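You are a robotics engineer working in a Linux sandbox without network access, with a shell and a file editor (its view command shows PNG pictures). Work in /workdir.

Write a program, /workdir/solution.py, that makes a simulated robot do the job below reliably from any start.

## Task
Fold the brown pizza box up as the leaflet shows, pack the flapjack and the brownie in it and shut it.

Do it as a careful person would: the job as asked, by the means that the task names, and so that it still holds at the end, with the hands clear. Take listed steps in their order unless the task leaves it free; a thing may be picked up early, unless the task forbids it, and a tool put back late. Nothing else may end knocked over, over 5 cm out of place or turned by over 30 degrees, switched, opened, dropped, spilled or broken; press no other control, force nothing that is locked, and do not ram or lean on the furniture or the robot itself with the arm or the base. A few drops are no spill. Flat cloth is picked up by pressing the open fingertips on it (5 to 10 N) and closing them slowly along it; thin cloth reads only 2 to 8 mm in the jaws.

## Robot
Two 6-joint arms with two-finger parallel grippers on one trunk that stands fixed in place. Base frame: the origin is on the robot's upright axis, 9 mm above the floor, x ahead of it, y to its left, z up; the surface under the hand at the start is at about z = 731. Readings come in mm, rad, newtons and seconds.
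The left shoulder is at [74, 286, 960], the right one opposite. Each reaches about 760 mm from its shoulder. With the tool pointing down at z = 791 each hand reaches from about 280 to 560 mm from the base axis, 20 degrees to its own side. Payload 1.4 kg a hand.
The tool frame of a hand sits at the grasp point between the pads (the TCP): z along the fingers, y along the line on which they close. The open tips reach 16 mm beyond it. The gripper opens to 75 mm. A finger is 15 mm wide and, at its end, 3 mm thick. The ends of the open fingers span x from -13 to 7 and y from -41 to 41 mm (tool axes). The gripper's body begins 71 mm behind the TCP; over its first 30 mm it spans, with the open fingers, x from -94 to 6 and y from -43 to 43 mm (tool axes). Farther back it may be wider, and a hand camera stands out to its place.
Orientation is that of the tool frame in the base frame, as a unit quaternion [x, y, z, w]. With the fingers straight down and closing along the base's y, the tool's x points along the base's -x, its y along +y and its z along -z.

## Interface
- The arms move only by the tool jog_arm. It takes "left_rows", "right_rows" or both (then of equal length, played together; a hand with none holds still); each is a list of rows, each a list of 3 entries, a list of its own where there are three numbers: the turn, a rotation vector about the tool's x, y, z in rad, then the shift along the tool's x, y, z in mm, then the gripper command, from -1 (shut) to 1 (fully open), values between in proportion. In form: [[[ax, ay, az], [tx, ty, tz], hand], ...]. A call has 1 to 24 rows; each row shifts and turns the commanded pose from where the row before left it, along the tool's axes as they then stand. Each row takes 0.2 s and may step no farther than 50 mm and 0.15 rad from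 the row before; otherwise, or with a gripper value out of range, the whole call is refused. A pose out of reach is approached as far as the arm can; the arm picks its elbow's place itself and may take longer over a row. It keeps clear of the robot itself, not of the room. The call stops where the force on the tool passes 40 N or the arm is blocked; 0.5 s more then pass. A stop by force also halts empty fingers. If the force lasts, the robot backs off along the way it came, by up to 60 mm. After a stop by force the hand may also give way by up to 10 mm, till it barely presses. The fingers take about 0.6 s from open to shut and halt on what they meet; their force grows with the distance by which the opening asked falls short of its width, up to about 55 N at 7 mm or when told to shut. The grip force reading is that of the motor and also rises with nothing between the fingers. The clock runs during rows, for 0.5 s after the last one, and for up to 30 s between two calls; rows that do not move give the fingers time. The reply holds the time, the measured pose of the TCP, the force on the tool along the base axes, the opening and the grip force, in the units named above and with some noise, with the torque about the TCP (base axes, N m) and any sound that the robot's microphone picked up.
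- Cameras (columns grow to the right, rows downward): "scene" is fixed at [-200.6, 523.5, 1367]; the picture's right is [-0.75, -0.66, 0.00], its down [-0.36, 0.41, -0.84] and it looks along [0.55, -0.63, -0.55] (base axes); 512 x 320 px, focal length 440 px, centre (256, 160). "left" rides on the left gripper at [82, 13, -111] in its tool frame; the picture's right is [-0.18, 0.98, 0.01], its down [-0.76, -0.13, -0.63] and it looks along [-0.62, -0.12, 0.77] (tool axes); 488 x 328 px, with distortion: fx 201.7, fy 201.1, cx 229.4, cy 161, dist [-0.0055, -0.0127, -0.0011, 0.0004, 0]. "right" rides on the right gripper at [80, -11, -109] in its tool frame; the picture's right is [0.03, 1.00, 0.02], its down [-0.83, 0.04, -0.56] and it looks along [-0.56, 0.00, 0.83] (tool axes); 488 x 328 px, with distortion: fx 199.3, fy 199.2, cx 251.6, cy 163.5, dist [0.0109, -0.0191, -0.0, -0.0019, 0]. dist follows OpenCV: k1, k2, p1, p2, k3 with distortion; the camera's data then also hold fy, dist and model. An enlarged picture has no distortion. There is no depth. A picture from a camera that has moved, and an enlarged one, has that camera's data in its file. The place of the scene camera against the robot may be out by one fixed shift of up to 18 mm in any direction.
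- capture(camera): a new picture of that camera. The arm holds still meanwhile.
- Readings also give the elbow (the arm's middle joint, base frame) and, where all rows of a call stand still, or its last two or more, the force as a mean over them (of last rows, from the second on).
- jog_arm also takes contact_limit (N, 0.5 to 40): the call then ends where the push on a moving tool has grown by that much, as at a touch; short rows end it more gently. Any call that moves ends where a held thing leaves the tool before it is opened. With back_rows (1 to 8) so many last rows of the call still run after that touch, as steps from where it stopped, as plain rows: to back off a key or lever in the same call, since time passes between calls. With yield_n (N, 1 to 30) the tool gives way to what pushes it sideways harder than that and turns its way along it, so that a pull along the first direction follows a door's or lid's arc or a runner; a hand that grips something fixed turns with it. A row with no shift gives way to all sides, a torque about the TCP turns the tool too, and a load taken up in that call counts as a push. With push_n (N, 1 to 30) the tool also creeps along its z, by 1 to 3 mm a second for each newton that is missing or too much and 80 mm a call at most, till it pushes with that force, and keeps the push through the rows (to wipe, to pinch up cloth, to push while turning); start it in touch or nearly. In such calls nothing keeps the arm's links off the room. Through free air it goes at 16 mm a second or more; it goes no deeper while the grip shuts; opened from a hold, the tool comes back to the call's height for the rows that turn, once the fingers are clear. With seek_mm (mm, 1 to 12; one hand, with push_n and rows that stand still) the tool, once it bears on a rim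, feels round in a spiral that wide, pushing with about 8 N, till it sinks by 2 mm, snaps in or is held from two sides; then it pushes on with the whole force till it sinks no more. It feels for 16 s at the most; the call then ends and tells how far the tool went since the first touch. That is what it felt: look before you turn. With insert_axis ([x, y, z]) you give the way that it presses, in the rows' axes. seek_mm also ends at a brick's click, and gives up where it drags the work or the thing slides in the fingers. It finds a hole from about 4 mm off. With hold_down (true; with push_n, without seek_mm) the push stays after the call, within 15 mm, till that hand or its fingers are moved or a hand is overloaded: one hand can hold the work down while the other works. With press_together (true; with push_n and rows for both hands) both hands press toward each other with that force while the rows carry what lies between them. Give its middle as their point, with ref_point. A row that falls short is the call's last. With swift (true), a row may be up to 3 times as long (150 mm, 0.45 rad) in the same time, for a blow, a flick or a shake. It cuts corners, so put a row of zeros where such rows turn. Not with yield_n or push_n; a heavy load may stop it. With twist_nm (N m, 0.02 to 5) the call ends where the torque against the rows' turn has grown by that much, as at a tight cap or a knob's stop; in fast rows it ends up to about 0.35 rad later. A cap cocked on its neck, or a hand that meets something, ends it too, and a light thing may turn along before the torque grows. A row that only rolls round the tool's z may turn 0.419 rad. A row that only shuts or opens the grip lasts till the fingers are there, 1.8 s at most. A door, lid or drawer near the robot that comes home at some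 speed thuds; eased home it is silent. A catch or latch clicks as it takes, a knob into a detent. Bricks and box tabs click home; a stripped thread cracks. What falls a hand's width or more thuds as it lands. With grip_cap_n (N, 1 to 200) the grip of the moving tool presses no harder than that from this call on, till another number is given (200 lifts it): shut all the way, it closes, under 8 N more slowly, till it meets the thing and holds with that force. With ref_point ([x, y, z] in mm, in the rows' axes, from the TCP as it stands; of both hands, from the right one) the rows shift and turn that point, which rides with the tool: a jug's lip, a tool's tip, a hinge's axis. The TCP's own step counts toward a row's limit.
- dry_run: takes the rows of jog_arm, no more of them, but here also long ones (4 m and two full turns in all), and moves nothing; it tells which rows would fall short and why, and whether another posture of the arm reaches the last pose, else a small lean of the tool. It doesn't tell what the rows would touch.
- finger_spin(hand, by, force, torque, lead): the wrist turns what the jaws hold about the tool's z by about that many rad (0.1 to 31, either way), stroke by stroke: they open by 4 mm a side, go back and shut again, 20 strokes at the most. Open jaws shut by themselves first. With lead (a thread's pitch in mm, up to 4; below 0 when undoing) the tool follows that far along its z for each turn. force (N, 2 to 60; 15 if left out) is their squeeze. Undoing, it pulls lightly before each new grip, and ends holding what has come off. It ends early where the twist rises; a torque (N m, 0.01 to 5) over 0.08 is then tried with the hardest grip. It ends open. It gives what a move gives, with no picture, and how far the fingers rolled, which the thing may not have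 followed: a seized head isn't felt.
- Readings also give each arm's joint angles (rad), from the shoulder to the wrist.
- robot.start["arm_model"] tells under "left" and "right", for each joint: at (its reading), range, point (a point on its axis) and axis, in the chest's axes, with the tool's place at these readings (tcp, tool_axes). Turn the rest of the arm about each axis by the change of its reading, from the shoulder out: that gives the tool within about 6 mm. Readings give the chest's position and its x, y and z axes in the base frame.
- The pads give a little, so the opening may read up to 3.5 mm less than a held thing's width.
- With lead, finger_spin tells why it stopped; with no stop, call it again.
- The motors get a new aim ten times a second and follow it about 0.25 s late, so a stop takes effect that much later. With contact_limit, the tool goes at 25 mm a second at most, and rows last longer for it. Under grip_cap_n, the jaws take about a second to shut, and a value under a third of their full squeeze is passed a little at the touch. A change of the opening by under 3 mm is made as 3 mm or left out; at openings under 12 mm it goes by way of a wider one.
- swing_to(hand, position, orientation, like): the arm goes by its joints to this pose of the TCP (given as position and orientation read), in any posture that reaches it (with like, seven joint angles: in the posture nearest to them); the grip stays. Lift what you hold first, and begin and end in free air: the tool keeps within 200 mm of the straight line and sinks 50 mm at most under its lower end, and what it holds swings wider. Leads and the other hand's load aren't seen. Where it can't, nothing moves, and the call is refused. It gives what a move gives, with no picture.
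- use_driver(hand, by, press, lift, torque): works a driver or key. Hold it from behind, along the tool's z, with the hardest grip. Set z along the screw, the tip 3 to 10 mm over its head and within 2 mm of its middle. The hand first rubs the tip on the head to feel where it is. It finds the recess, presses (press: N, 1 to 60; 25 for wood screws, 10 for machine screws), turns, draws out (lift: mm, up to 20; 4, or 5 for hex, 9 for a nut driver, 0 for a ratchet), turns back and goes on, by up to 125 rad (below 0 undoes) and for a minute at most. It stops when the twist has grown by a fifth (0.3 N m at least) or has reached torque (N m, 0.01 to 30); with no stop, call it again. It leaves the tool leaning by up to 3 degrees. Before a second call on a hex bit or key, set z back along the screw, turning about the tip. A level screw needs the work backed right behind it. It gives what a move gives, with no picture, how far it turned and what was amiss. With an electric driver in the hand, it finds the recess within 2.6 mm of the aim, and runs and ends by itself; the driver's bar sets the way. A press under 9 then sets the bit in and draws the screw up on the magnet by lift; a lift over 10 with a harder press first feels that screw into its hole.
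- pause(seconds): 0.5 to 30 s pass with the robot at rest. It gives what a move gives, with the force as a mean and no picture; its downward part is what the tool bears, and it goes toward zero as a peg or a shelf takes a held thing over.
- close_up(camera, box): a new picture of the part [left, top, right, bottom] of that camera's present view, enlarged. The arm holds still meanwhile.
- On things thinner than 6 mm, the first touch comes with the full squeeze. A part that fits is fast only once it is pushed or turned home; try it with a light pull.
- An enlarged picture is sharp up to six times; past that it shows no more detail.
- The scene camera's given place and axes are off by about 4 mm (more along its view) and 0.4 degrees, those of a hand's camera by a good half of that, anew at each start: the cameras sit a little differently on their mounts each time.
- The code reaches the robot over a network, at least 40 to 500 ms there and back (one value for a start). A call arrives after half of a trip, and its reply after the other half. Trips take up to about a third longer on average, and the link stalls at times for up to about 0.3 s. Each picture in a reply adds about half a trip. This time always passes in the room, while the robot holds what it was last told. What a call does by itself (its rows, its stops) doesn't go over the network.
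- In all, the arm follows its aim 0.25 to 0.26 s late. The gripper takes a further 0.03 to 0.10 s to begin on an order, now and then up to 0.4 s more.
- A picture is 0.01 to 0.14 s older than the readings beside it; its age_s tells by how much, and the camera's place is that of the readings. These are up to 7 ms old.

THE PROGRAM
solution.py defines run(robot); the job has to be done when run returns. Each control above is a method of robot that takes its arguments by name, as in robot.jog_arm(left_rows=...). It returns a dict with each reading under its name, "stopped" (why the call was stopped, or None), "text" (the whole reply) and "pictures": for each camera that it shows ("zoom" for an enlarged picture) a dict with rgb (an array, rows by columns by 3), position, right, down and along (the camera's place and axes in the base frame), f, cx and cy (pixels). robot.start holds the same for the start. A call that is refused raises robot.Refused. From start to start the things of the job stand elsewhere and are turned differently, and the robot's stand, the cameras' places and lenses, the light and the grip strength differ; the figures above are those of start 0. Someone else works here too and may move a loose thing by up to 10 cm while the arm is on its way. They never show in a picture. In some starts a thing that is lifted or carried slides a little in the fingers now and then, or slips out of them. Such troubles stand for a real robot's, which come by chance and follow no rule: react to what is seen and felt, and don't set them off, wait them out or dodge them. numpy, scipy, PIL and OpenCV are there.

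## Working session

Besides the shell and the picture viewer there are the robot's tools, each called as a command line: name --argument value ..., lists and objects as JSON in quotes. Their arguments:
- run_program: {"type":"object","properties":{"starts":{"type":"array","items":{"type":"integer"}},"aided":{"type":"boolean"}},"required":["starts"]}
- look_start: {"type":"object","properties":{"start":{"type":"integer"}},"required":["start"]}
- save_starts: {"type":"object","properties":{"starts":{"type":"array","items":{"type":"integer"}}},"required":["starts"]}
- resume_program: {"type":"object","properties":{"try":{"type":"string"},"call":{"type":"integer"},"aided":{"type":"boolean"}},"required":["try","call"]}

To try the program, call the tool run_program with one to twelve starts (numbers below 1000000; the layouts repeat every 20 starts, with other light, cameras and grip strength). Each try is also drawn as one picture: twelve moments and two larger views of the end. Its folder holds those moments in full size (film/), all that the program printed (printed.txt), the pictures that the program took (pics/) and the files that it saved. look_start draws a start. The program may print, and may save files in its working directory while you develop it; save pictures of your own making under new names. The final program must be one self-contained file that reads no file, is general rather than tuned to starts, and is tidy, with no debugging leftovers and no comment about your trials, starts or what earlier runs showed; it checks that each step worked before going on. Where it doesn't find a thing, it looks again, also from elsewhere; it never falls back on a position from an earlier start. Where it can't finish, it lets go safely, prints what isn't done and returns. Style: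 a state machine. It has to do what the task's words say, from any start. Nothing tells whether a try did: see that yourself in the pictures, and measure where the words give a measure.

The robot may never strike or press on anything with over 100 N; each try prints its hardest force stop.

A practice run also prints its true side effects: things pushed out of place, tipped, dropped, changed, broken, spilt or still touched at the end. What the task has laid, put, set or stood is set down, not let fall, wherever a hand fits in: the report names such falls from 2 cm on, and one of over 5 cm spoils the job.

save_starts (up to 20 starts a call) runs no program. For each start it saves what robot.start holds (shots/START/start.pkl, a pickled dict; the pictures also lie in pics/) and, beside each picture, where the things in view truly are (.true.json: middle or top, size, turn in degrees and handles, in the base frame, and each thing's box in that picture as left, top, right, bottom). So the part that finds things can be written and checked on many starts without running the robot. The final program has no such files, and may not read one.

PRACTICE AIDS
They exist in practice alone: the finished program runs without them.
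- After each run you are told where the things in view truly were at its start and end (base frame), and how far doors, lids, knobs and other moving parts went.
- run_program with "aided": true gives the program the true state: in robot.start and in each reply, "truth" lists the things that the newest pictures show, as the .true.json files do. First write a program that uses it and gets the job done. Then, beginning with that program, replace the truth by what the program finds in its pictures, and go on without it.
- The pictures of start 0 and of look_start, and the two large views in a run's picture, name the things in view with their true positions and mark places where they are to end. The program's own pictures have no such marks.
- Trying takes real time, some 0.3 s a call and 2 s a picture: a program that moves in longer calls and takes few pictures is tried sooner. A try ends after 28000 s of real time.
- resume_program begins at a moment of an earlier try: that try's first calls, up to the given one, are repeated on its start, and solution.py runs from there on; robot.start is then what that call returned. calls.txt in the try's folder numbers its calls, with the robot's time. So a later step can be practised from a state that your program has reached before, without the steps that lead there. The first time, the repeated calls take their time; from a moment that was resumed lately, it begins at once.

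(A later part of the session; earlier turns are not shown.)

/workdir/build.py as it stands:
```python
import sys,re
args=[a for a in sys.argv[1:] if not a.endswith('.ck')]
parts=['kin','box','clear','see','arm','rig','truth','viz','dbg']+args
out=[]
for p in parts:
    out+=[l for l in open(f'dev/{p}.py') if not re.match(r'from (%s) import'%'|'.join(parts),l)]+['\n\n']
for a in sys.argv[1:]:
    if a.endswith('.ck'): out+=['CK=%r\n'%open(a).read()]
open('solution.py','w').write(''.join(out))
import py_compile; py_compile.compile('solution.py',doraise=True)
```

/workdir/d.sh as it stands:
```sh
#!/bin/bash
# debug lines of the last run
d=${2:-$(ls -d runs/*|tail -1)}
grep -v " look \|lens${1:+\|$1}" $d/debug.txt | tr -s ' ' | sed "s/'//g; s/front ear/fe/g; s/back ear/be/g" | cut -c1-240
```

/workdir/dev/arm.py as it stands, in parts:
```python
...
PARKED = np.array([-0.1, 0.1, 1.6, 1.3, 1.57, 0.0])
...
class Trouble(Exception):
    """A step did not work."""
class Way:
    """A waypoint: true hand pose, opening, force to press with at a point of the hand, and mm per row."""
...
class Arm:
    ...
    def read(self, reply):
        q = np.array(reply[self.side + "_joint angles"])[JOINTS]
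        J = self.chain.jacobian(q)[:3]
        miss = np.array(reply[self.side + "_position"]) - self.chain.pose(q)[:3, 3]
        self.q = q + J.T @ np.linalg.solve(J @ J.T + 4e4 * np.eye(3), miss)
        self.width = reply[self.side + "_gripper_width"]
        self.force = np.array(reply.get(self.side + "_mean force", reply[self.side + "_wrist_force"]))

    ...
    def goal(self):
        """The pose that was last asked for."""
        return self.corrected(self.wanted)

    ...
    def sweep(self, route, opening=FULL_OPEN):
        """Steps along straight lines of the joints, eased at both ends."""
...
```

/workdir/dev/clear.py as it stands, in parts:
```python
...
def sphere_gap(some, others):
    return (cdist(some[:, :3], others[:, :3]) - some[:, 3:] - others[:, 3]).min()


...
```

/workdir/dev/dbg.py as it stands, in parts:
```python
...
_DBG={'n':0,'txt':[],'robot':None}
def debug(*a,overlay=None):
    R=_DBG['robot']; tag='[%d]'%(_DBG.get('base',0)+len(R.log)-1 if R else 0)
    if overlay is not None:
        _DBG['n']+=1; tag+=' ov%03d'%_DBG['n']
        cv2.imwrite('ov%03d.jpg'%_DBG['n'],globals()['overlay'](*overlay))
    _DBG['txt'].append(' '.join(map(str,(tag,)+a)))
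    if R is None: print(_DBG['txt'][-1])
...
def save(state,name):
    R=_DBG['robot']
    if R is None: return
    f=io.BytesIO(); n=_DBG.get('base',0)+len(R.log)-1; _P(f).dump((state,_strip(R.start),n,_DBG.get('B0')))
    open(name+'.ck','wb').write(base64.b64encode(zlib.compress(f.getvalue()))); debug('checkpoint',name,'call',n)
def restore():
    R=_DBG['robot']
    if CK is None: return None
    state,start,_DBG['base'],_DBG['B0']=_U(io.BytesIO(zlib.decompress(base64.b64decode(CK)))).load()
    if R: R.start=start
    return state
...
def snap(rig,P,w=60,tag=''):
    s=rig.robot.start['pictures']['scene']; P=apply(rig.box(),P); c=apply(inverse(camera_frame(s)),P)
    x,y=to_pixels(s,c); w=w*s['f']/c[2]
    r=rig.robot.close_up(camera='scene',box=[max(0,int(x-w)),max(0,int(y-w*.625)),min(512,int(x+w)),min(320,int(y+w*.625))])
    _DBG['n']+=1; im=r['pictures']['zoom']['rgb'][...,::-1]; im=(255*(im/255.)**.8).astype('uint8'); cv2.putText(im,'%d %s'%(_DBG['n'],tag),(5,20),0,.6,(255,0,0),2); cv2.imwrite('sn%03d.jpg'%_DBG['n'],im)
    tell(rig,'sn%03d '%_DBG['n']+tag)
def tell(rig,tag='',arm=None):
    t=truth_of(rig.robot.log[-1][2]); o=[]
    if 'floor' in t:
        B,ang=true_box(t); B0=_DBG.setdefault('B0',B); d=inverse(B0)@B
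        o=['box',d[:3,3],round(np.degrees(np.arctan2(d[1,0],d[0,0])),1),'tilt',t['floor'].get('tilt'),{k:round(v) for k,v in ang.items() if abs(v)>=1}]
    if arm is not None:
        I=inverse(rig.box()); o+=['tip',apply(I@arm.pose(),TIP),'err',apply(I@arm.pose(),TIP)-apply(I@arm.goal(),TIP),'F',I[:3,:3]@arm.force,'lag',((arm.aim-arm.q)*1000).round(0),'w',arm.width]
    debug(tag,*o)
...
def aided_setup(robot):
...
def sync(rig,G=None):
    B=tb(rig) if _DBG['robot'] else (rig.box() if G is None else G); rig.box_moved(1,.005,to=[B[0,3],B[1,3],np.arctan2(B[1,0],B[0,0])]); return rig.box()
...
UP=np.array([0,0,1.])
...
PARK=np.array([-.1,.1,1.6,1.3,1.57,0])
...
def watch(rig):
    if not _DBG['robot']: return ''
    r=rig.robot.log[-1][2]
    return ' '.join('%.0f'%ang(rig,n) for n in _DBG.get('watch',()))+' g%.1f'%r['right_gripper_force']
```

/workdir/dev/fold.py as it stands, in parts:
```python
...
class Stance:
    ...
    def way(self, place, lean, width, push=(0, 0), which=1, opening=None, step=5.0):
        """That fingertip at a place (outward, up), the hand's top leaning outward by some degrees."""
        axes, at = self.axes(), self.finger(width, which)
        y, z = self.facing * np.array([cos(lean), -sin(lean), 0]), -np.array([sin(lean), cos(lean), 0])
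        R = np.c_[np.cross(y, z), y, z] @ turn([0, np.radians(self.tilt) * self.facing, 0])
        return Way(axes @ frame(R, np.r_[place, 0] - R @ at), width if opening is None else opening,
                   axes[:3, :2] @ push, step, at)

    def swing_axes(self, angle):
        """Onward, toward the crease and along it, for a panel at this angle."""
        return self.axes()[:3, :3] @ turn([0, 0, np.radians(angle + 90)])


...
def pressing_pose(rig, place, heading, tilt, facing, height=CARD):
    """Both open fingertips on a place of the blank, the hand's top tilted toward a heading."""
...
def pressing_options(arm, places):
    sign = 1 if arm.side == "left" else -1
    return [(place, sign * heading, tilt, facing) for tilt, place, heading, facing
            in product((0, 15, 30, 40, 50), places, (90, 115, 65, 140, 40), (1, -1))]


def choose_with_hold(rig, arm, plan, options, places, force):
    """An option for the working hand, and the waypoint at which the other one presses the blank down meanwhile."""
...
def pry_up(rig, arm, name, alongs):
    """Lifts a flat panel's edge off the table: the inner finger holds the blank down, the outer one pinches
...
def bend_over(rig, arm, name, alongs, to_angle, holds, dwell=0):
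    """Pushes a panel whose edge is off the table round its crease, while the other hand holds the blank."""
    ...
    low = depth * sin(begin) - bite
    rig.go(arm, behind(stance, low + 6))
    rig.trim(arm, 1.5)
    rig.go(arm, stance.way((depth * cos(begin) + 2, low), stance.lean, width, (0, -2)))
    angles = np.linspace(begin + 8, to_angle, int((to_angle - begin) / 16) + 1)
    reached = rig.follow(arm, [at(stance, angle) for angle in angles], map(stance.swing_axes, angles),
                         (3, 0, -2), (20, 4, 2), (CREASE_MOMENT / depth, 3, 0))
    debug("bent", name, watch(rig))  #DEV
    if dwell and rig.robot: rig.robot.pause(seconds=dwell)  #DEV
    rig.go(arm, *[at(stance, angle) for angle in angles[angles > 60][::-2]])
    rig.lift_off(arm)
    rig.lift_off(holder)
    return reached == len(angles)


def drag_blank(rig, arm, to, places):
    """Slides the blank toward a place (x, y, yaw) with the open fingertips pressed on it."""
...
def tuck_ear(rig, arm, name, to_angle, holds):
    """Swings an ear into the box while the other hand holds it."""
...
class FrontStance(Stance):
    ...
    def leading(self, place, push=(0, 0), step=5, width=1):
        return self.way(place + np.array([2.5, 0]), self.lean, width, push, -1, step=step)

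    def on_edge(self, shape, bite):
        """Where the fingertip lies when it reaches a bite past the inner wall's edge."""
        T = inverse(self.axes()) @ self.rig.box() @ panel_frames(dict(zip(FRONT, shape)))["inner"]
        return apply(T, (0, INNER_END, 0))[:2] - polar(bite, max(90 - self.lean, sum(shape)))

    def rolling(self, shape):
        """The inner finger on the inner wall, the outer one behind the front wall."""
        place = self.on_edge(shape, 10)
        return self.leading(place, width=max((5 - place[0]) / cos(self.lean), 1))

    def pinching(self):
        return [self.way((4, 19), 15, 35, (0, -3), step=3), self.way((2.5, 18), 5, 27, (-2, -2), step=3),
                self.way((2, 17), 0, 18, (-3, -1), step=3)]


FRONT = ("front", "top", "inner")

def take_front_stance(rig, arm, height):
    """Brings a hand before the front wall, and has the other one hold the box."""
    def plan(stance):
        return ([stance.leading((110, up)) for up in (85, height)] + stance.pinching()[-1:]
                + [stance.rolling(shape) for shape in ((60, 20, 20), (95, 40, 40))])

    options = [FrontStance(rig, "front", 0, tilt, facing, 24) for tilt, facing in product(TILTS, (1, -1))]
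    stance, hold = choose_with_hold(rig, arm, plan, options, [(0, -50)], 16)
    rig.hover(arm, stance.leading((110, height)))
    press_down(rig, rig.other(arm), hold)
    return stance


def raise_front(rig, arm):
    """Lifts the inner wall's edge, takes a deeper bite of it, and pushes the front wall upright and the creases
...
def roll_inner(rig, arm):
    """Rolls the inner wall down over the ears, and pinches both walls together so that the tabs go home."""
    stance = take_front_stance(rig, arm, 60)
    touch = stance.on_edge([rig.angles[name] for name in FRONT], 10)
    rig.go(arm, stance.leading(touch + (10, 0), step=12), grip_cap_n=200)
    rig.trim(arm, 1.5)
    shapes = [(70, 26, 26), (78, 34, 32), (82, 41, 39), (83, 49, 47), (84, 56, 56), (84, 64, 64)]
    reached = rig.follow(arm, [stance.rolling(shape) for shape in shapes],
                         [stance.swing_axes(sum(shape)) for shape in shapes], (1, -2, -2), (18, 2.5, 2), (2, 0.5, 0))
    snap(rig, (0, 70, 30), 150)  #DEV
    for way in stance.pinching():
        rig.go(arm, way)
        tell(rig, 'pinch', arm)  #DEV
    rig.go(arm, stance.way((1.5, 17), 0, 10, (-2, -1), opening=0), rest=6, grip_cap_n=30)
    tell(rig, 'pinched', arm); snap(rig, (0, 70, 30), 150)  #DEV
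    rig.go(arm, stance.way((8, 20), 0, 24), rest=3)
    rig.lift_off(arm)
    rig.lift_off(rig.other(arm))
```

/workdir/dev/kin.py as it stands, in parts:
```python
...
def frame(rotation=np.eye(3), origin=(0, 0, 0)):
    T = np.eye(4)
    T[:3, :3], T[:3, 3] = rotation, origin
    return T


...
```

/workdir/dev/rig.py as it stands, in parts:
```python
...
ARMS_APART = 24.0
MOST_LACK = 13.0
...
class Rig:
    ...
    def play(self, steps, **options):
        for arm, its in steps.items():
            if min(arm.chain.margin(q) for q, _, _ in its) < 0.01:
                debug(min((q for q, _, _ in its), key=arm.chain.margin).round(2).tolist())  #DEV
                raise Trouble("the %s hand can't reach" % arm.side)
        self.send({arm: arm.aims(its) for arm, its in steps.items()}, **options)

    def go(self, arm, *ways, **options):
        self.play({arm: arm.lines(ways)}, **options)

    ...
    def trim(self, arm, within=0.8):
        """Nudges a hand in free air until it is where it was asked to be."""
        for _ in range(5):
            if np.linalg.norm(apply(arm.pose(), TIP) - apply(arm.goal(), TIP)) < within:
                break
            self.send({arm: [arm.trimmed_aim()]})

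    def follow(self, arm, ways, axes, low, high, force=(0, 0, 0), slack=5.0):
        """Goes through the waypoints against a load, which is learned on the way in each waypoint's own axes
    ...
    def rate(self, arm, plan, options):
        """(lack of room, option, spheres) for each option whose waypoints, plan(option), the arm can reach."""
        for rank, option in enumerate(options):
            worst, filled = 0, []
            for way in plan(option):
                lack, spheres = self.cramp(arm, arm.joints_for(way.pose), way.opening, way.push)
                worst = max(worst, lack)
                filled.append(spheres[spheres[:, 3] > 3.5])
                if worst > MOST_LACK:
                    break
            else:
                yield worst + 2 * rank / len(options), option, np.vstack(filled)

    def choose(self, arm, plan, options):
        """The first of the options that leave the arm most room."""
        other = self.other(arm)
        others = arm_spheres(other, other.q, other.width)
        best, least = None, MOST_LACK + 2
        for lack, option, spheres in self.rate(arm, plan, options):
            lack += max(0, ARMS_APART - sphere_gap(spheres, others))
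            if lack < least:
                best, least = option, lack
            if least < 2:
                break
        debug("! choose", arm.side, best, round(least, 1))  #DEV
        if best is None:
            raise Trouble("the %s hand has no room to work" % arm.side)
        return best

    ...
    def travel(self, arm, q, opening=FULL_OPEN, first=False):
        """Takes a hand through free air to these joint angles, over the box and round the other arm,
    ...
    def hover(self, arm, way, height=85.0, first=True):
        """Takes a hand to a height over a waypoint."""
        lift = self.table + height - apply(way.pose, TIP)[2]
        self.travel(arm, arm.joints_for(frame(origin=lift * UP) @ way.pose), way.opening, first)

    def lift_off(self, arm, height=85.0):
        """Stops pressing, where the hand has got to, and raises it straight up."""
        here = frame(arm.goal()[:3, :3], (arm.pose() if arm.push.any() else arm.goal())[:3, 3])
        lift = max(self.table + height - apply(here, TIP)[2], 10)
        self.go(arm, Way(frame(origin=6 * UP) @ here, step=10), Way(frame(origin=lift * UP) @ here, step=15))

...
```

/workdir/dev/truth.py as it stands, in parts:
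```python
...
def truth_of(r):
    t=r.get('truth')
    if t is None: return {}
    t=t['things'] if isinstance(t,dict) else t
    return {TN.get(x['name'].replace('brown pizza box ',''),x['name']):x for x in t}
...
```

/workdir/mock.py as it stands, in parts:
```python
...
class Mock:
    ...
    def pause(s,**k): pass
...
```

```bash
cd /workdir; python3 - <<'E'
p='/workdir/dev/fold.py'; s=open(p).read()
s=s.replace("    if dwell and rig.robot: rig.robot.pause(seconds=dwell)  #DEV","    for _ in range(dwell*bool(rig.robot)): rig.robot.pause(seconds=30)  #DEV")
s=s.replace("def take_front_stance(rig, arm, height):","def take_front_stance(rig, arm, height, along=0):").replace('"front", 0, tilt, facing, 24','"front", along, tilt, facing, 24')
s=s.replace("""    stance, hold = choose_with_hold(rig, arm, plan, options, [(0, -50)], 16)
""","""    angles, rig.angles = rig.angles, {**rig.angles, **dict.fromkeys(FRONT, 90)}
    stance, hold = choose_with_hold(rig, arm, plan, options, [(0, -50)], 16)
    rig.angles = angles
""").replace("take_front_stance(rig, arm, 60)","take_front_stance(rig, arm, 60, -45)")
a=s.index("    rig.go(arm, stance.way((1.5, 17), 0, 10"); 
s=s[:a]+'''    rig.go(arm, stance.way((1.5, 17), 0, 10, (-2, -1), opening=0), rest=6, grip_cap_n=14)
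    tell(rig, 'pinched', arm)  #DEV
    rig.angles.update(dict.fromkeys(FRONT + ("side+", "side-", "front ear+", "front ear-"), 90))
    other = rig.other(arm)
    rig.lift_off(other)

    def plan(option):
        return [Way(pressing_pose(rig, *option, 52), 20, -25 * UP), Way(pressing_pose(rig, *option, 85), 20)]

    ridge = plan(rig.choose(other, plan, pressing_options(other, [(60, 86)])))[0]
    rig.hover(other, ridge, first=False)
    rig.go(other, Way(frame(origin=10 * UP) @ ridge.pose))
    rig.trim(other, 1.2)
    rig.go(other, Way(ridge.pose, step=4), Way(ridge.pose, push=-4 * UP, step=2))
    for force in (10, 16, 22, 28):
        rig.go(other, Way(ridge.pose, push=-force * UP, step=6))
        debug('ridge', force, watch(rig))  #DEV
    snap(rig, (0, 70, 30), 150)  #DEV
    rig.go(arm, stance.way((8, 20), 0, 24), rest=3)
    rig.lift_off(other)
    rig.lift_off(arm)
'''
open(p,'w').write(s)
E
cat > dev/e9.py <<'E'
def sense(rig,guess={},G=None,tag=''):
    rig.angles.update(guess)
    if not _DBG['robot']: return
    sync(rig); rig.angles.update({n:x['now'] for n,x in truth_of(rig.robot.log[-1][2]).items() if 'now' in x}); tell(rig,tag)
def see(*n): _DBG['watch']=n
def pry(rig,n,alongs):
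    for k in range(4):
        pry_up(rig,rig.right,n,alongs); sense(rig,{n:17})
        if rig.angles[n]>(5 if n=='inner' else 13): return
    raise Trouble('pry')
def s_far(rig):
    L,R=rig.arms; see('side+','front ear+')
    pry(rig,'side+',(0,-30,30))
    bend_over(rig,R,'side+',(-30,-55),147,[(-45,60)],1); sense(rig,{'side+':80}); rig.travel(L,PARKED)
def s_near(rig):
    L,R=rig.arms; see('side-','front ear-')
    drag_blank(rig,R,(400,rig.places[-1][1],0),[(0,-50)]); sense(rig)
    pry(rig,'side-',(0,-30,30))
    bend_over(rig,R,'side-',(-30,-55),147,[(25,60),(0,75)],4); sense(rig,{'side-':80}); rig.travel(L,PARKED)
def s_ears(rig):
    L,R=rig.arms
    drag_blank(rig,R,(355,-150,0),[(0,-30)]); sense(rig)
    for arm,e,v in ((R,'back',55),(L,'front',-55)):
      for k in '+-':
        n=e+' ear'+k; see(n,'side'+k)
        tuck_ear(rig,arm,n,145,[(0,v)]); sense(rig,{n:80})
def s_front(rig):
    L,R=rig.arms; rig.travel(L,PARKED); see('front','top','inner','side+','side-','front ear+','front ear-')
    pry(rig,'inner',(0,))
    raise_front(rig,L); sense(rig,{'front':60,'top':20,'inner':20})
def s_roll(rig):
    L,R=rig.arms; see('front','top','inner','side+','side-','front ear+','front ear-')
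    roll_inner(rig,L); sense(rig)
    if rig.angles['top']<70: raise Trouble('no lock')
def s_wingfar(rig):
    L,R=rig.arms; see('wing+','lid','back'); rig.travel(L,PARKED)
    drag_blank(rig,R,(368,-90,0),[(0,-70)]); sense(rig)
    pry(rig,'wing+',(0,-20))
    bend_over(rig,R,'wing+',(25,0),163,[(-45,-195),(-45,-175)]); sense(rig,{'wing+':90})
def s_wingnear(rig):
    L,R=rig.arms; see('wing-','lid','back'); rig.travel(L,PARKED)
    pry(rig,'wing-',(0,-20))
    bend_over(rig,R,'wing-',(25,0,-20),163,[(35,-180),(15,-170)]); sense(rig,{'wing-':90})
def s_flap(rig):
    L,R=rig.arms; see('flap','lid','back'); rig.travel(L,PARKED)
    pry(rig,'flap',(0,))
    bend_over(rig,R,'flap',(0,25),170,[(-35,-200),(-35,-185)],1); sense(rig,{'flap':90})
STEPS=[s_far,s_near,s_ears,s_front,s_roll,s_wingfar,s_wingnear,s_flap]
def main(robot):
    rig=restore()
    if rig is None:
        rig=aided_setup(robot); rig.play({rig.left:rig.left.sweep(PARK)}); save(rig,'cal')
    snap(rig,(0,-80,0),330); sense(rig)
    for i in range(getattr(rig,'done',0),len(STEPS)):
        try: STEPS[i](rig)
        except Trouble as e: debug('!',str(e)[-300:]); snap(rig,(0,-80,0),330); break
        snap(rig,(0,-80,0),330); rig.done=i+1; save(rig,STEPS[i].__name__)
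E
sed -i "s/^    tell(rig,'sn%03d '%_DBG\['n'\]+tag)/    debug('sn%03d '%_DBG['n']+tag)/" dev/dbg.py
python3 build.py fold e9 runs/019_start9/cal.ck && python3 mock.py 9 | uniq | tail -23
```

```text
[0] ! choose right ('side+', 0, 0, -1, 0) 0.0
[0] ! choose right (('side+', -55, 0, 1, 12), ((-45, 60), 65, 0, -1)) 0.3 47 29
[0] ! choose right ((0, -50), -90, 0, 1) 1.9
close: hands 407 trunk 146 margin 0.12 ['try: STEPS[i](rig)']
[0] ! choose right ('side-', 0, 0, 1, 0) 0.0
[0] ! choose right (('side-', -55, 0, -1, 12), ((25, 60), 65, 15, 1)) 0.6 54 33
[0] ! choose right ((0, -30), -90, 0, 1) 0.7
[0] ! choose right ((180, 0), ((0, 55), 40, 0, 1)) 0.9 17 27
[0] ! choose right ((120, 15), ((0, 55), 40, 0, 1)) 1.3 13 27
[0] ! choose left ((30, 0), ((0, -55), -90, 30, 1)) 0.9 11 31
[0] ! choose left ((240, 25), ((0, -55), -90, 0, 1)) 1.5 12 31
[0] ! choose right ('inner', 0, 0, 1, 0) 0.0
[0] ! choose left (('front', 0, 0, 1, 24), ((0, -50), -65, 0, 1)) 0.2 6 30
[0] ! choose left (('front', -45, 0, 1, 24), ((0, -50), -65, 15, 1)) 0.6 4 30
[0] ! choose right None 15.0
[0] ! the right hand has no room to work
9 ok 271.40000000000003 s
```

```bash
cd /workdir && python3 - <<'E'
p='/workdir/dev/rig.py'; s=open(p).read()
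s=s.replace('''                if worst > MOST_LACK:
                    break
''','''                if worst > MOST_LACK:
                    if os.environ.get('WHY'): print(option, np.round(self.why))  #DEV
                    break
''').replace('''            lack += max(0, ARMS_APART - sphere_gap(spheres, others))
''','''            if os.environ.get('WHY'): print(option, lack, sphere_gap(spheres, others))  #DEV
            lack += max(0, ARMS_APART - sphere_gap(spheres, others))
''')
open(p,'w').write(s)
E
python3 build.py fold e9 runs/019_start9/cal.ck && WHY=1 python3 mock.py 9 | tail -53 | cut -c1-70 | sed 's/((60, 86), //' | paste - - 
```

```text
-90, 0, 1) [  30. -144.  -69. -118.]	-90, 0, -1) 0.04 -22.914280258577804
-115, 0, 1) [  86. -108.  -69. -118.]	-115, 0, -1) 0.12 -30.236928914671587
-65, 0, 1) 0.16 -31.451156968451045	-65, 0, -1) 0.2 -31.96279793937473
-140, 0, 1) [ 144.  -85.  -69. -118.]	-140, 0, -1) 0.28 -24.854902889642155
-40, 0, 1) 0.32 -25.12088982613282	-40, 0, -1) 0.36 -34.34420166975078
-90, 15, 1) [  20. -134.  -47.  -94.]	-90, 15, -1) 0.44 -19.18346568643456
-115, 15, 1) [ 81. -76. -56. -94.]	-115, 15, -1) 0.52 -30.370878475662053
-65, 15, 1) 0.56 -26.97255052408219	-65, 15, -1) 0.6 -23.391410242243584
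-140, 15, 1) [143. -41. -55. -94.]	-140, 15, -1) 0.68 -25.71764381141184
-40, 15, 1) 0.72 -20.62035432108999	-40, 15, -1) 0.76 -31.02275287453977
-90, 30, 1) 12.831033621956458 -20.849191087580778	-90, 30, -1) 0.84 -41.237588966144514
-115, 30, 1) [ 78. -49. -36. -66.]	-115, 30, -1) 0.92 -49.088344703716544
-65, 30, 1) 0.96 -13.720187927902153	-65, 30, -1) 1.0 -28.846333019449286
-140, 30, 1) [143.  -3. -30. -66.]	-140, 30, -1) 1.08 -41.39853102198316
-40, 30, 1) 8.460118057922559 -10.33156325946743	-40, 30, -1) 3.268227081550701 -29.17623492968639
-90, 40, 1) 9.26343775697112 -27.657605782567863	-90, 40, -1) 1.24 -43.291135928070275
-115, 40, 1) [ 79. -43. -25. -45.]	-115, 40, -1) 1.32 -55.847716135345486
-65, 40, 1) 3.333462803513048 -16.878190019527025	-65, 40, -1) 1.4 -32.20705377370306
-140, 40, 1) [144.  -1. -12. -45.]	-140, 40, -1) 1.48 -43.49306460127683
-40, 40, 1) [  23. -137.  -23.  -45.]	-40, 40, -1) [  17. -172.  -55.  -69.]
-90, 50, 1) [   6. -135.   21.  -24.]	-90, 50, -1) 4.552497365254445 -40.19681986467674
-115, 50, 1) [ 85. -53. -19. -24.]	-115, 50, -1) 1.72 -55.697746498722864
-65, 50, 1) [ -41. -175.   23.  -24.]	-65, 50, -1) 1.8 -42.125759674358974
-140, 50, 1) [147.   5.  -1. -24.]	-140, 50, -1) [-61.  13.  -7. -41.]
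-40, 50, 1) [  64. -104.   -7.  -23.]	-40, 50, -1) [  35. -153.  -45.  -41.]
[0] ! choose right None 15.0	[0] ! the right hand has no room to work
9 ok 271.40000000000003 s	
```

```bash
cd /workdir && sed -i 's/^STEPS=.*/STEPS=[s_far,s_near,s_ears,s_front,s_roll,s_wingfar,s_wingnear,s_flap][:4]/' dev/e9.py && python3 build.py fold e9 runs/019_start9/cal.ck
```

```text
(no output)
```

resume_program --try "019_start9" --call 29 --aided true

```text
start 9: the program ran to its end; ended at 715 s after 211 calls; force stops 0; side effects: none; picture: runs/037_start9/film.png
truly, at the start (base frame, mm): brown pizza box middle [367.0, -165.0, 742.0], turned 173.0 degrees; flapjack middle [423.0, 169.0, 761.0], turned 75.0 degrees; brown pizza box inside top [367.0, -167.0, 744.0], turned 173.0 degrees; brownie middle [338.0, 215.0, 761.0], turned -106.0 degrees; brown pizza box right side middle [257.0, -151.0, 742.0], turned to 0.0 degrees (shut 90.0, open 0.0); brown pizza box right front ear middle [272.0, -35.0, 742.0], turned to -0.0 degrees (shut 90.0, open 0.0); brown pizza box front wall middle [382.0, -50.0, 742.0], turned to -0.0 degrees (shut 90.0, open 0.0); brown pizza box right back ear middle [243.0, -265.0, 742.0], turned to 0.0 degrees (shut 90.0, open 0.0); brown pizza box back wall middle [353.0, -280.0, 742.0], turned to -0.0 degrees (shut 90.0, open 0.0); brown pizza box wall top middle [385.0, -23.0, 742.0], turned to -0.0 degrees (shut 90.0, open 0.0); brown pizza box inner wall middle [388.0, 4.0, 742.0], turned to 0.0 degrees (shut 90.0, open 0.0); brown pizza box left side middle [477.0, -179.0, 742.0], turned to 0.0 degrees (shut 90.0, open 0.0); brown pizza box left front ear middle [492.0, -62.0, 742.0], turned to -0.0 degrees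 (shut 90.0, open 0.0); brown pizza box left back ear middle [462.0, -293.0, 742.0], turned to 0.0 degrees (shut 90.0, open 0.0); brown pizza box right lid wing middle [239.0, -380.0, 742.0], turned to 0.0 degrees (shut 90.0, open 0.0); brown pizza box lid middle [339.0, -389.0, 742.0], turned to 0.0 degrees (shut 90.0, open 0.0)
truly, at the end (base frame, mm): brown pizza box middle [386.0, -169.0, 743.0], turned -180.0 degrees; flapjack middle [423.0, 169.0, 761.0], turned 75.0 degrees; brown pizza box inside top [386.0, -171.0, 744.0], turned -180.0 degrees; brown pizza box inner wall middle [385.0, -48.0, 813.0], turned to 20.4 degrees (shut 90.0, open 0.0); brown pizza box wall top middle [385.0, -50.0, 786.0], turned to 10.4 degrees (shut 90.0, open 0.0); brown pizza box left back ear middle [457.0, -262.0, 775.0], turned to 80.9 degrees (shut 90.0, open 0.0); brown pizza box front wall middle [385.0, -65.0, 763.0], turned to 56.6 degrees (shut 90.0, open 0.0); brown pizza box right back ear middle [314.0, -266.0, 774.0], turned to 71.4 degrees (shut 90.0, open 0.0); brown pizza box back wall middle [386.0, -285.0, 743.0], turned to 0.0 degrees (shut 90.0, open 0.0); brown pizza box left front ear middle [454.0, -73.0, 775.0], turned to 74.3 degrees (shut 90.0, open 0.0); brown pizza box right front ear middle [316.0, -74.0, 775.0], turned to 75.0 degrees (shut 90.0, open 0.0); brown pizza box left side middle [481.0, -169.0, 765.0], turned to 68.5 degrees (shut 90.0, open 0.0); brown pizza box right side middle [290.0, -170.0, 765.0], turned to 67.6 degrees (shut 90.0, open 0.0); brown pizza box lid middle [387.0, -396.0, 742.0], turned to -0.0 degrees (shut 90.0, open 0.0); tray bake board middle [384.0, 174.0, 746.0], turned -115.0 degrees; brown pizza box right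 lid wing middle [286.0, -399.0, 743.0], turned to 0.0 degrees (shut 90.0, open 0.0)
truly, parts that move: brown pizza box right side turns from 90 (shut) to 0 (open) degrees: 0 at the start, 0 to 134.6 on the way, 67.6 at the end; brown pizza box right front ear turns from 90 (shut) to 0 (open) degrees: -0 at the start, -1.3 to 134.9 on the way, 75 at the end; brown pizza box front wall turns from 90 (shut) to 0 (open) degrees: -0 at the start, -0.2 to 100.1 on the way, 56.6 at the end; brown pizza box right back ear turns from 90 (shut) to 0 (open) degrees: 0 at the start, -1.4 to 134.5 on the way, 71.4 at the end; brown pizza box back wall turns from 90 (shut) to 0 (open) degrees: -0 at the start, -0 to 0.1 on the way, 0 at the end; brown pizza box wall top turns from 90 (shut) to 0 (open) degrees: -0 at the start, -0 to 23.2 on the way, 10.4 at the end; brown pizza box inner wall turns from 90 (shut) to 0 (open) degrees: 0 at the start, 0 to 39.3 on the way, 20.4 at the end; brown pizza box left side turns from 90 (shut) to 0 (open) degrees: 0 at the start, 0 to 137.1 on the way, 68.5 at the end
```

```bash
cd /workdir && ./d.sh 'choose\|follow [0-4] \| sn0'
```

```text
[30] box [-0.1 0. 0. ] -0.1 tilt 0 {}
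[39] pry side+ 68.2
[41] box [-3.5 0.8 0.9] 0.3 tilt 0 {side+: 17}
[59] follow 5 [ 4.5 1.1 -1.5] [ 7.5 -2.6 -2.6] 81 0 g2.4
[60] follow 5 [ 5.1 0.3 -1.9] [ 6.4 -2.1 -2.5] 82 0 g2.9
[61] follow 5 [ 5.6 0. -2. ] [ 5.2 -1.7 -2.6] 84 0 g2.5
[62] follow 5 [ 6. 0. -2.] [ 2.6 -0.4 -2.4] 89 0 g2.6
[63] follow 6 [ 6.2 0. -2. ] [-5.5 1.3 -2.6] 120 0 g2.4
[64] follow 7 [ 5.7 0.3 -2. ] [-3.9 1.5 -2.3] 134 -0 g1.6
[65] follow 8 [ 5.3 0.6 -2. ] [ 5.4 0.7 -2.3] 136 -2 g0.8
[66] follow 8 [ 6. 0.6 -2. ] [ 4.5 1.1 -2.4] 137 -4 g1.0
[66] bent side+ 137 -4 g1.0
[70] box [-5. 0.5 0.7] -0.2 tilt 0 {side+: 82}
[73] checkpoint s_far call 73
[78] box [26.3 3.8 0.9] 0.9 tilt 0 {side+: 82}
[87] pry side- 65.2
[89] box [29.4 3.5 0.7] 0.6 tilt 0 {side-: 19, side+: 81}
[110] follow 5 [7.3 3.3 1. ] [-10.5 0.8 -0.8] 111 0 g3.1
[111] follow 6 [6.4 3.5 0.9] [-8. 2. 0.5] 122 0 g1.6
[112] follow 7 [5.4 3.8 1. ] [-5.2 2.9 0.4] 135 -1 g0.3
[113] follow 8 [4.6 4. 1.1] [ 3.6 -8.1 -1.5] 133 -1 g0.6
[114] follow 8 [5.5 3.3 0.8] [ 8.1 -18.9 -0.4] 103 -1 g1.6
[115] follow 8 [7.5 1.6 0.7] [ 7.8 -18.4 -0.9] 103 -1 g2.1
[116] follow 8 [9.3 0. 0.6] [ 5.9 -16.7 -1.6] 110 -1 g3.0
[117] follow 8 [10.8 0. 0.3] [ 4. -14.9 -1.2] 118 -1 g3.7
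[117] bent side- 118 -1 g3.7
[124] box [36.2 1.8 0.8] 3.6 tilt 0 {side-: 72, be-: -1, side+: 81, fe-: -1}
[126] checkpoint s_near call 126
[130] box [ 3.8 10. 0.7] 5.3 tilt 0 {side-: 72, side+: 81, be-: -1, fe-: -1}
[140] ear be+ 162 79 g0.0
[143] box [ 4.1 10.1 0.8] 5.4 tilt 0 {be+: 92, side+: 78, side-: 72, fe-: -1, be-: -1}
[150] ear be- 134 64 g0.0
[153] box [ 4.2 10.1 0.8] 5.4 tilt 0 {be-: 72, side-: 64, side+: 78, fe-: -1, be+: 92}
[163] ear fe+ 69 92 g0.0
[166] box [14. 9.1 0.8] 7.5 tilt 0 {fe+: 39, be-: 72, be+: 91, side-: 64, side+: 82, fe-: -1}
[174] ear fe- 135 64 g0.0
[177] box [15. 9.1 0.7] 7.6 tilt 0 {fe-: 75, be+: 91, be-: 72, side+: 82, side-: 64, fe+: 39}
[178] checkpoint s_ears call 178
[188] pry inner 70.0
[190] box [16.4 5.4 0.7] 7.5 tilt 0 {inner: 5, top: 3, fe+: 39, fe-: 75, side+: 82, side-: 64, be+: 91, be-: 72}
[199] pry inner 70.2
[201] box [18.2 -2.5 0.8] 7.1 tilt 0 {inner: 11, top: 4, fe+: 39, fe-: 75, side+: 82, side-: 64, be+: 91, be-: 71}
[218] box [18.5 -2.3 0.3] 7.2 tilt 0 {inner: 11, be+: 82, top: 4, be-: 71, front: 9, side+: 66, side-: 64, fe+: 39, fe-: 75}
[231] follow 5 [ 2.6 0.7 -0.5] [ 3.5 2.4 -0.4] 98 16 27 65 66 112 112 g0.1
[232] follow 6 [ 3.6 0.9 -0.5] [ 9.3 1.4 -0.6] 100 22 35 67 67 120 120 g0.1
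[233] follow 6 [ 5. 1. -0.6] [ 6.8 2.1 -0.7] 100 23 37 68 67 122 123 g0.1
[234] follow 6 [ 6. 1.2 -0.7] [ 6.2 2.1 -0.7] 100 23 38 68 68 123 123 g0.1
[235] follow 6 [ 7. 1.4 -0.7] [ 5.4 2. -0.6] 100 23 38 68 68 123 124 g0.1
[236] follow 6 [ 7.8 1.5 -0.8] [ 4.5 2. -0.2] 100 23 39 68 68 124 124 g0.1
[239] box [18.7 -2.2 0.8] 7.4 tilt 0 {inner: 20, top: 10, be+: 81, front: 57, be-: 71, fe+: 74, fe-: 75, side+: 68, side-: 68}
[240] checkpoint s_front call 240
```

```bash
cd /workdir; cat > dev/e10.py <<'E'
def s_lock(rig):
    L,R=rig.arms; see('front','top','inner','side+','front ear+'); arm=L
    st=take_front_stance(rig,L,60,0)
    touch = st.on_edge([rig.angles[name] for name in FRONT], 12)
    rig.go(arm, st.leading(touch + (0, 12), step=12,width=50), grip_cap_n=200); rig.trim(arm,1.5)
    shapes=[(66,33,72),(76,38,78),(84,46,86)]
    rig.follow(arm, [st.rolling(s) for s in shapes],[st.swing_axes(sum(s)) for s in shapes], (1, -2, -2), (18, 2.5, 2), (2, 0.5, 0))
    rig.go(arm,*st.pinching())
    for G in (10,16,22):
        rig.go(arm,st.way((3,18),0,14),rest=3); rig.go(arm,st.way((3,38),0,14,(0,5),step=3)); tell(rig,'up',arm)
        rig.go(arm, st.way((1.5, 38), 0, 9, (-3, 0), opening=0), rest=6, grip_cap_n=G); tell(rig,'grip',arm)
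        rig.follow(arm,[st.way((1.5,z),0,9,opening=0) for z in (28,18,10)],[st.swing_axes(180)]*3,(5,-3,-2),(26,-1,2),(14,-2,0))
        rig.go(arm,Way(arm.goal(),step=10)); tell(rig,'down',arm)
        if _DBG['robot'] and any('sound' in t for t in _DBG['txt']): break
    rig.go(arm, st.way((8, 20), 0, 24), rest=3)
    rig.lift_off(L); rig.lift_off(R); sense(rig)
    if rig.angles['top']<70: raise Trouble('no lock')
STEPS=[0,0,0,0,0,s_lock,s_wingfar,s_wingnear,s_flap]
E
python3 build.py fold e9 e10 runs/036_start9/s_roll.ck && python3 mock.py 9 | uniq | tail -3
```

```text
[0] ! choose right ('flap', 0, 0, -1, 0) 0.1
[0] ! choose right (('flap', 0, 0, -1, 12), ((-35, -200), 90, 50, -1)) 11.3 21 5
9 ok 137.6 s
```

resume_program --try "036_start9" --call 266 --aided true

```text
start 9: the program ran to its end; ended at 1024 s after 164 calls; force stops 0; side effects: none; picture: runs/038_start9/film.png
truly, at the start (base frame, mm): brown pizza box middle [367.0, -165.0, 742.0], turned 173.0 degrees; flapjack middle [423.0, 169.0, 761.0], turned 75.0 degrees; brown pizza box inside top [367.0, -167.0, 744.0], turned 173.0 degrees; brownie middle [338.0, 215.0, 761.0], turned -106.0 degrees; brown pizza box right side middle [257.0, -151.0, 742.0], turned to 0.0 degrees (shut 90.0, open 0.0); brown pizza box right front ear middle [272.0, -35.0, 742.0], turned to -0.0 degrees (shut 90.0, open 0.0); brown pizza box front wall middle [382.0, -50.0, 742.0], turned to -0.0 degrees (shut 90.0, open 0.0); brown pizza box right back ear middle [243.0, -265.0, 742.0], turned to 0.0 degrees (shut 90.0, open 0.0); brown pizza box back wall middle [353.0, -280.0, 742.0], turned to -0.0 degrees (shut 90.0, open 0.0); brown pizza box wall top middle [385.0, -23.0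, 742.0], turned to -0.0 degrees (shut 90.0, open 0.0); brown pizza box inner wall middle [388.0, 4.0, 742.0], turned to 0.0 degrees (shut 90.0, open 0.0); brown pizza box left side middle [477.0, -179.0, 742.0], turned to 0.0 degrees (shut 90.0, open 0.0); brown pizza box left front ear middle [492.0, -62.0, 742.0], turned to -0.0 degrees (shut 90.0, open 0.0); brown pizza box left back ear middle [462.0, -293.0, 742.0], turned to 0.0 degrees (shut 90.0, open 0.0); brown pizza box right lid wing middle [239.0, -380.0, 742.0], turned to 0.0 degrees (shut 90.0, open 0.0); brown pizza box lid middle [339.0, -389.0, 742.0], turned to 0.0 degrees (shut 90.0, open 0.0)
truly, at the end (base frame, mm): brown pizza box middle [366.0, -102.0, 743.0], turned 178.0 degrees; flapjack middle [423.0, 169.0, 761.0], turned 75.0 degrees; brown pizza box inside top [366.0, -104.0, 744.0], turned 178.0 degrees; brownie middle [338.0, 215.0, 761.0], turned -106.0 degrees; brown pizza box lid flap middle [356.0, -410.0, 762.0], turned to 103.6 degrees (shut 90.0, open 0.0); brown pizza box right lid wing middle [276.0, -329.0, 761.0], turned to 89.7 degrees (shut 90.0, open 0.0); brown pizza box lid middle [358.0, -328.0, 742.0], turned to 0.0 degrees (shut 90.0, open 0.0); brown pizza box right back ear middle [296.0, -195.0, 772.0], turned to 75.0 degrees (shut 90.0, open 0.0); brown pizza box back wall middle [362.0, -218.0, 743.0], turned to -0.0 degrees (shut 90.0, open 0.0); brown pizza box left lid wing middle [441.0, -334.0, 761.0], turned to 89.1 degrees (shut 90.0, open 0.0); brown pizza box left back ear middle [430.0, -197.0, 772.0], turned to 80.7 degrees (shut 90.0, open 0.0); brown pizza box right side middle [274.0, -99.0, 766.0], turned to 75.9 degrees (shut 90.0, open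 0.0); brown pizza box left side middle [459.0, -105.0, 766.0], turned to 75.2 degrees (shut 90.0, open 0.0); brown pizza box right front ear middle [305.0, -8.0, 773.0], turned to 81.6 degrees (shut 90.0, open 0.0); brown pizza box inner wall middle [370.0, -5.0, 799.0], turned to 69.1 degrees (shut 90.0, open 0.0); brown pizza box front wall middle [370.0, 3.0, 763.0], turned to 56.4 degrees (shut 90.0, open 0.0)
truly, parts that move: brown pizza box right side turns from 90 (shut) to 0 (open) degrees: 0 at the start, 0 to 87.8 on the way, 75.9 at the end; brown pizza box right front ear turns from 90 (shut) to 0 (open) degrees: -0 at the start, -0 to 110.4 on the way, 81.6 at the end; brown pizza box front wall turns from 90 (shut) to 0 (open) degrees: -0 at the start, -0 to 92.7 on the way, 56.4 at the end; brown pizza box right back ear turns from 90 (shut) to 0 (open) degrees: 0 at the start, 0 to 75.2 on the way, 75 at the end; brown pizza box back wall turns from 90 (shut) to 0 (open) degrees: -0 at the start, -0.1 to -0 on the way, -0 at the end; brown pizza box wall top turns from 90 (shut) to 0 (open) degrees: -0 at the start, -0 to 57.7 on the way, 30.3 at the end; brown pizza box inner wall turns from 90 (shut) to 0 (open) degrees: 0 at the start, 0 to 121.7 on the way, 69.1 at the end; brown pizza box left side turns from 90 (shut) to 0 (open) degrees: 0 at the start, 0 to 87.8 on the way, 75.2 at the end
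```

```bash
cd /workdir && ./d.sh 'choose\| sn0' | sed 's/be[+-]: [0-9]*,* *//g' | head -60
```

```text
[267] box [-0.1 16.6 0.7] 5.3 tilt 0 {inner: 70, top: 30, front: 58, fe+: 81, fe-: 82, side-: 76, side+: 76}
[273] box [-3.3 61.9 0.4] 6.9 tilt 0 {side-: 76, side+: 75, inner: 69, fe-: 82, fe+: 81, front: 57, top: 30}
[283] pry wing+ 67.6
[285] box [-4.7 62.2 0.6] 6.2 tilt 0 {wing+: 18, side+: 75, side-: 76}
[297] follow 0 [5.1 3. 0. ] [-3.9 -1.8 -0.4] 27 0 -0 g2.2
[298] follow 1 [ 4. 2.9 -0. ] [-0.3 -1.6 -0.5] 36 0 -0 g3.1
[299] follow 2 [ 3.9 2.7 -0.1] [ 3.6 -1.7 -0.8] 45 0 -0 g3.2
[300] follow 3 [ 4.4 2.5 -0.2] [ 6.4 -1.3 -0.9] 56 0 -0 g2.9
[301] follow 3 [ 5. 2.3 -0.3] [ 3. -0.1 -1.1] 61 0 -0 g3.0
[302] follow 4 [ 5.3 2.3 -0.5] [-0.3 -0.4 -1.2] 83 0 -0 g2.5
[303] follow 5 [ 5.3 2.2 -0.6] [ 3.3 -1.3 -1. ] 87 0 -0 g3.1
[304] follow 6 [ 5.5 1.8 -0.7] [ 9. -4. -0.7] 88 0 -0 g3.0
[305] follow 6 [ 6.2 0.5 -0.8] [ 7.5 -3.6 -0.8] 91 0 -0 g3.0
[306] follow 6 [ 6.8 0. -0.9] [ 6.9 -3. -1.1] 92 0 -0 g2.6
[307] follow 6 [ 7.3 0. -1. ] [ 4.5 -2.2 -1.5] 98 0 -0 g3.0
[308] follow 7 [ 7.6 0. -1.2] [-4.6 0.1 -2.2] 139 0 -0 g3.2
[309] follow 8 [ 7.2 0. -1.5] [-2.5 0.2 -1.5] 153 0 -0 g2.4
[310] follow 9 [ 6.9 0. -1.7] [-0.1 -0.5 -1.4] 164 0 -0 g1.1
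[310] bent wing+ 164 0 -0 g1.1
[313] box [-5.3 62.3 0.6] 6.2 tilt 0 {wing+: 89, side-: 76, side+: 75, fe-: 82, inner: 69}
[314] checkpoint s_wingfar call 314
[325] pry wing- 68.8
[327] box [-7. 63.2 0.6] 5.5 tilt 0 {wing-: 2, wing+: 89, side-: 76, side+: 75, fe-: 82, inner: 69}
[336] pry wing- 67.0
[338] box [-8.1 64.1 0.6] 5.0 tilt 0 {wing-: 3, wing+: 89, side-: 76, side+: 75, fe-: 82, inner: 69}
[348] pry wing- 67.6
[350] box [-9.1 60.9 0.6] 4.7 tilt 0 {wing-: 8, wing+: 89, side-: 76, side+: 75, fe-: 82, inner: 69}
[359] pry wing- 66.0
[361] box [-9.1 59.2 0.6] 4.9 tilt 0 {wing-: 25, wing+: 89, side-: 76, side+: 75, fe-: 82, inner: 69}
[361] ! travel right 7.0567006230436915 [-31. 4. -55. -69.]
[375] follow 0 [5.1 3. 0. ] [-3. -3.5 3.5] 31 0 -0 g2.5
[376] follow 1 [4.7 2.5 0.5] [-2.2 -2.2 3.4] 46 0 -0 g2.2
[377] follow 2 [4.5 1.9 1.1] [ 0.5 -1.2 3.2] 58 0 -0 g2.2
[378] follow 3 [4.5 0.9 1.6] [11.1 -3.1 3.1] 61 0 -0 g2.4
[379] follow 3 [5.3 0. 2. ] [ 7.5 -2.3 2.3] 67 0 -0 g2.6
[380] follow 3 [5.8 0. 2. ] [ 4. -1.5 2.1] 72 0 -0 g2.3
[381] follow 4 [6.1 0. 2. ] [ 5.2 -3.2 1.3] 80 0 -0 g2.2
[382] follow 4 [6.6 0. 2. ] [ 4.7 -3. 1.3] 80 0 -0 g2.9
[383] follow 5 [6.9 0. 2. ] [ 8.3 -8. 0.5] 82 0 -0 g3.6
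[384] follow 5 [7.8 0. 2. ] [ 8. -8.1 0.5] 82 0 -0 g3.8
[385] follow 5 [8.7 0. 2. ] [ 7.6 -7.7 0.1] 83 0 -0 g3.4
[386] follow 5 [9.5 0. 2. ] [ 3.9 -5.8 0.2] 94 0 -0 g3.1
[387] follow 6 [9.9 0. 2. ] [-0.1 -3.9 0.5] 125 0 -0 g3.0
[388] follow 7 [9.9 0. 2. ] [ 0.2 -4.2 1.2] 144 0 -0 g1.5
[389] follow 8 [9.9 0. 2. ] [-1.8 -5. 2. ] 168 0 -0 g0.4
[389] bent wing- 168 0 -0 g0.4
[392] box [-8.7 59.3 0.6] 5.1 tilt 0 {wing-: 91, wing+: 89, side+: 75, side-: 76, inner: 69, fe+: 80, fe-: 82}
[393] checkpoint s_wingnear call 393
[402] pry flap 65.2
[404] box [-8.8 62.1 0.6] 5.0 tilt 0 {flap: 19, wing-: 91, wing+: 89, side-: 76, side+: 75, top: 30}
[415] follow 0 [5.1 3. 0. ] [-6.2 -5. -3.4] 28 0 -0 g2.1
[416] follow 1 [ 3.5 2.3 -0.3] [-0.8 -3.8 -3.5] 35 0 -0 g1.6
[417] follow 2 [ 3.3 1.5 -0.6] [-1.6 -2.1 -3.5] 51 0 -0 g1.9
[418] follow 3 [ 3.1 1. -0.9] [ 0.3 -0.7 -3.3] 64 0 -0 g2.0
[419] follow 4 [ 3.1 0.8 -1.2] [ 1.8 -1.9 -1. ] 78 0 -0 g1.8
[420] follow 5 [ 3.4 0. -1.2] [ 5.4 -2.3 -0.9] 84 0 -0 g2.5
[421] follow 5 [ 4.1 0. -1.3] [ 2.8 -1.2 -1.1] 91 0 -0 g2.2
[422] follow 6 [ 4.5 0. -1.4] [ 0.9 0.1 -1. ] 114 0 -0 g0.9
[423] follow 7 [ 4.7 0. -1.5] [ 3.7 -0.1 -0.7] 125 0 -0 g0.8
[424] follow 8 [ 5.5 0. -1.5] [-2.2 0.6 -1. ] 157 0 -0 g0.2
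```

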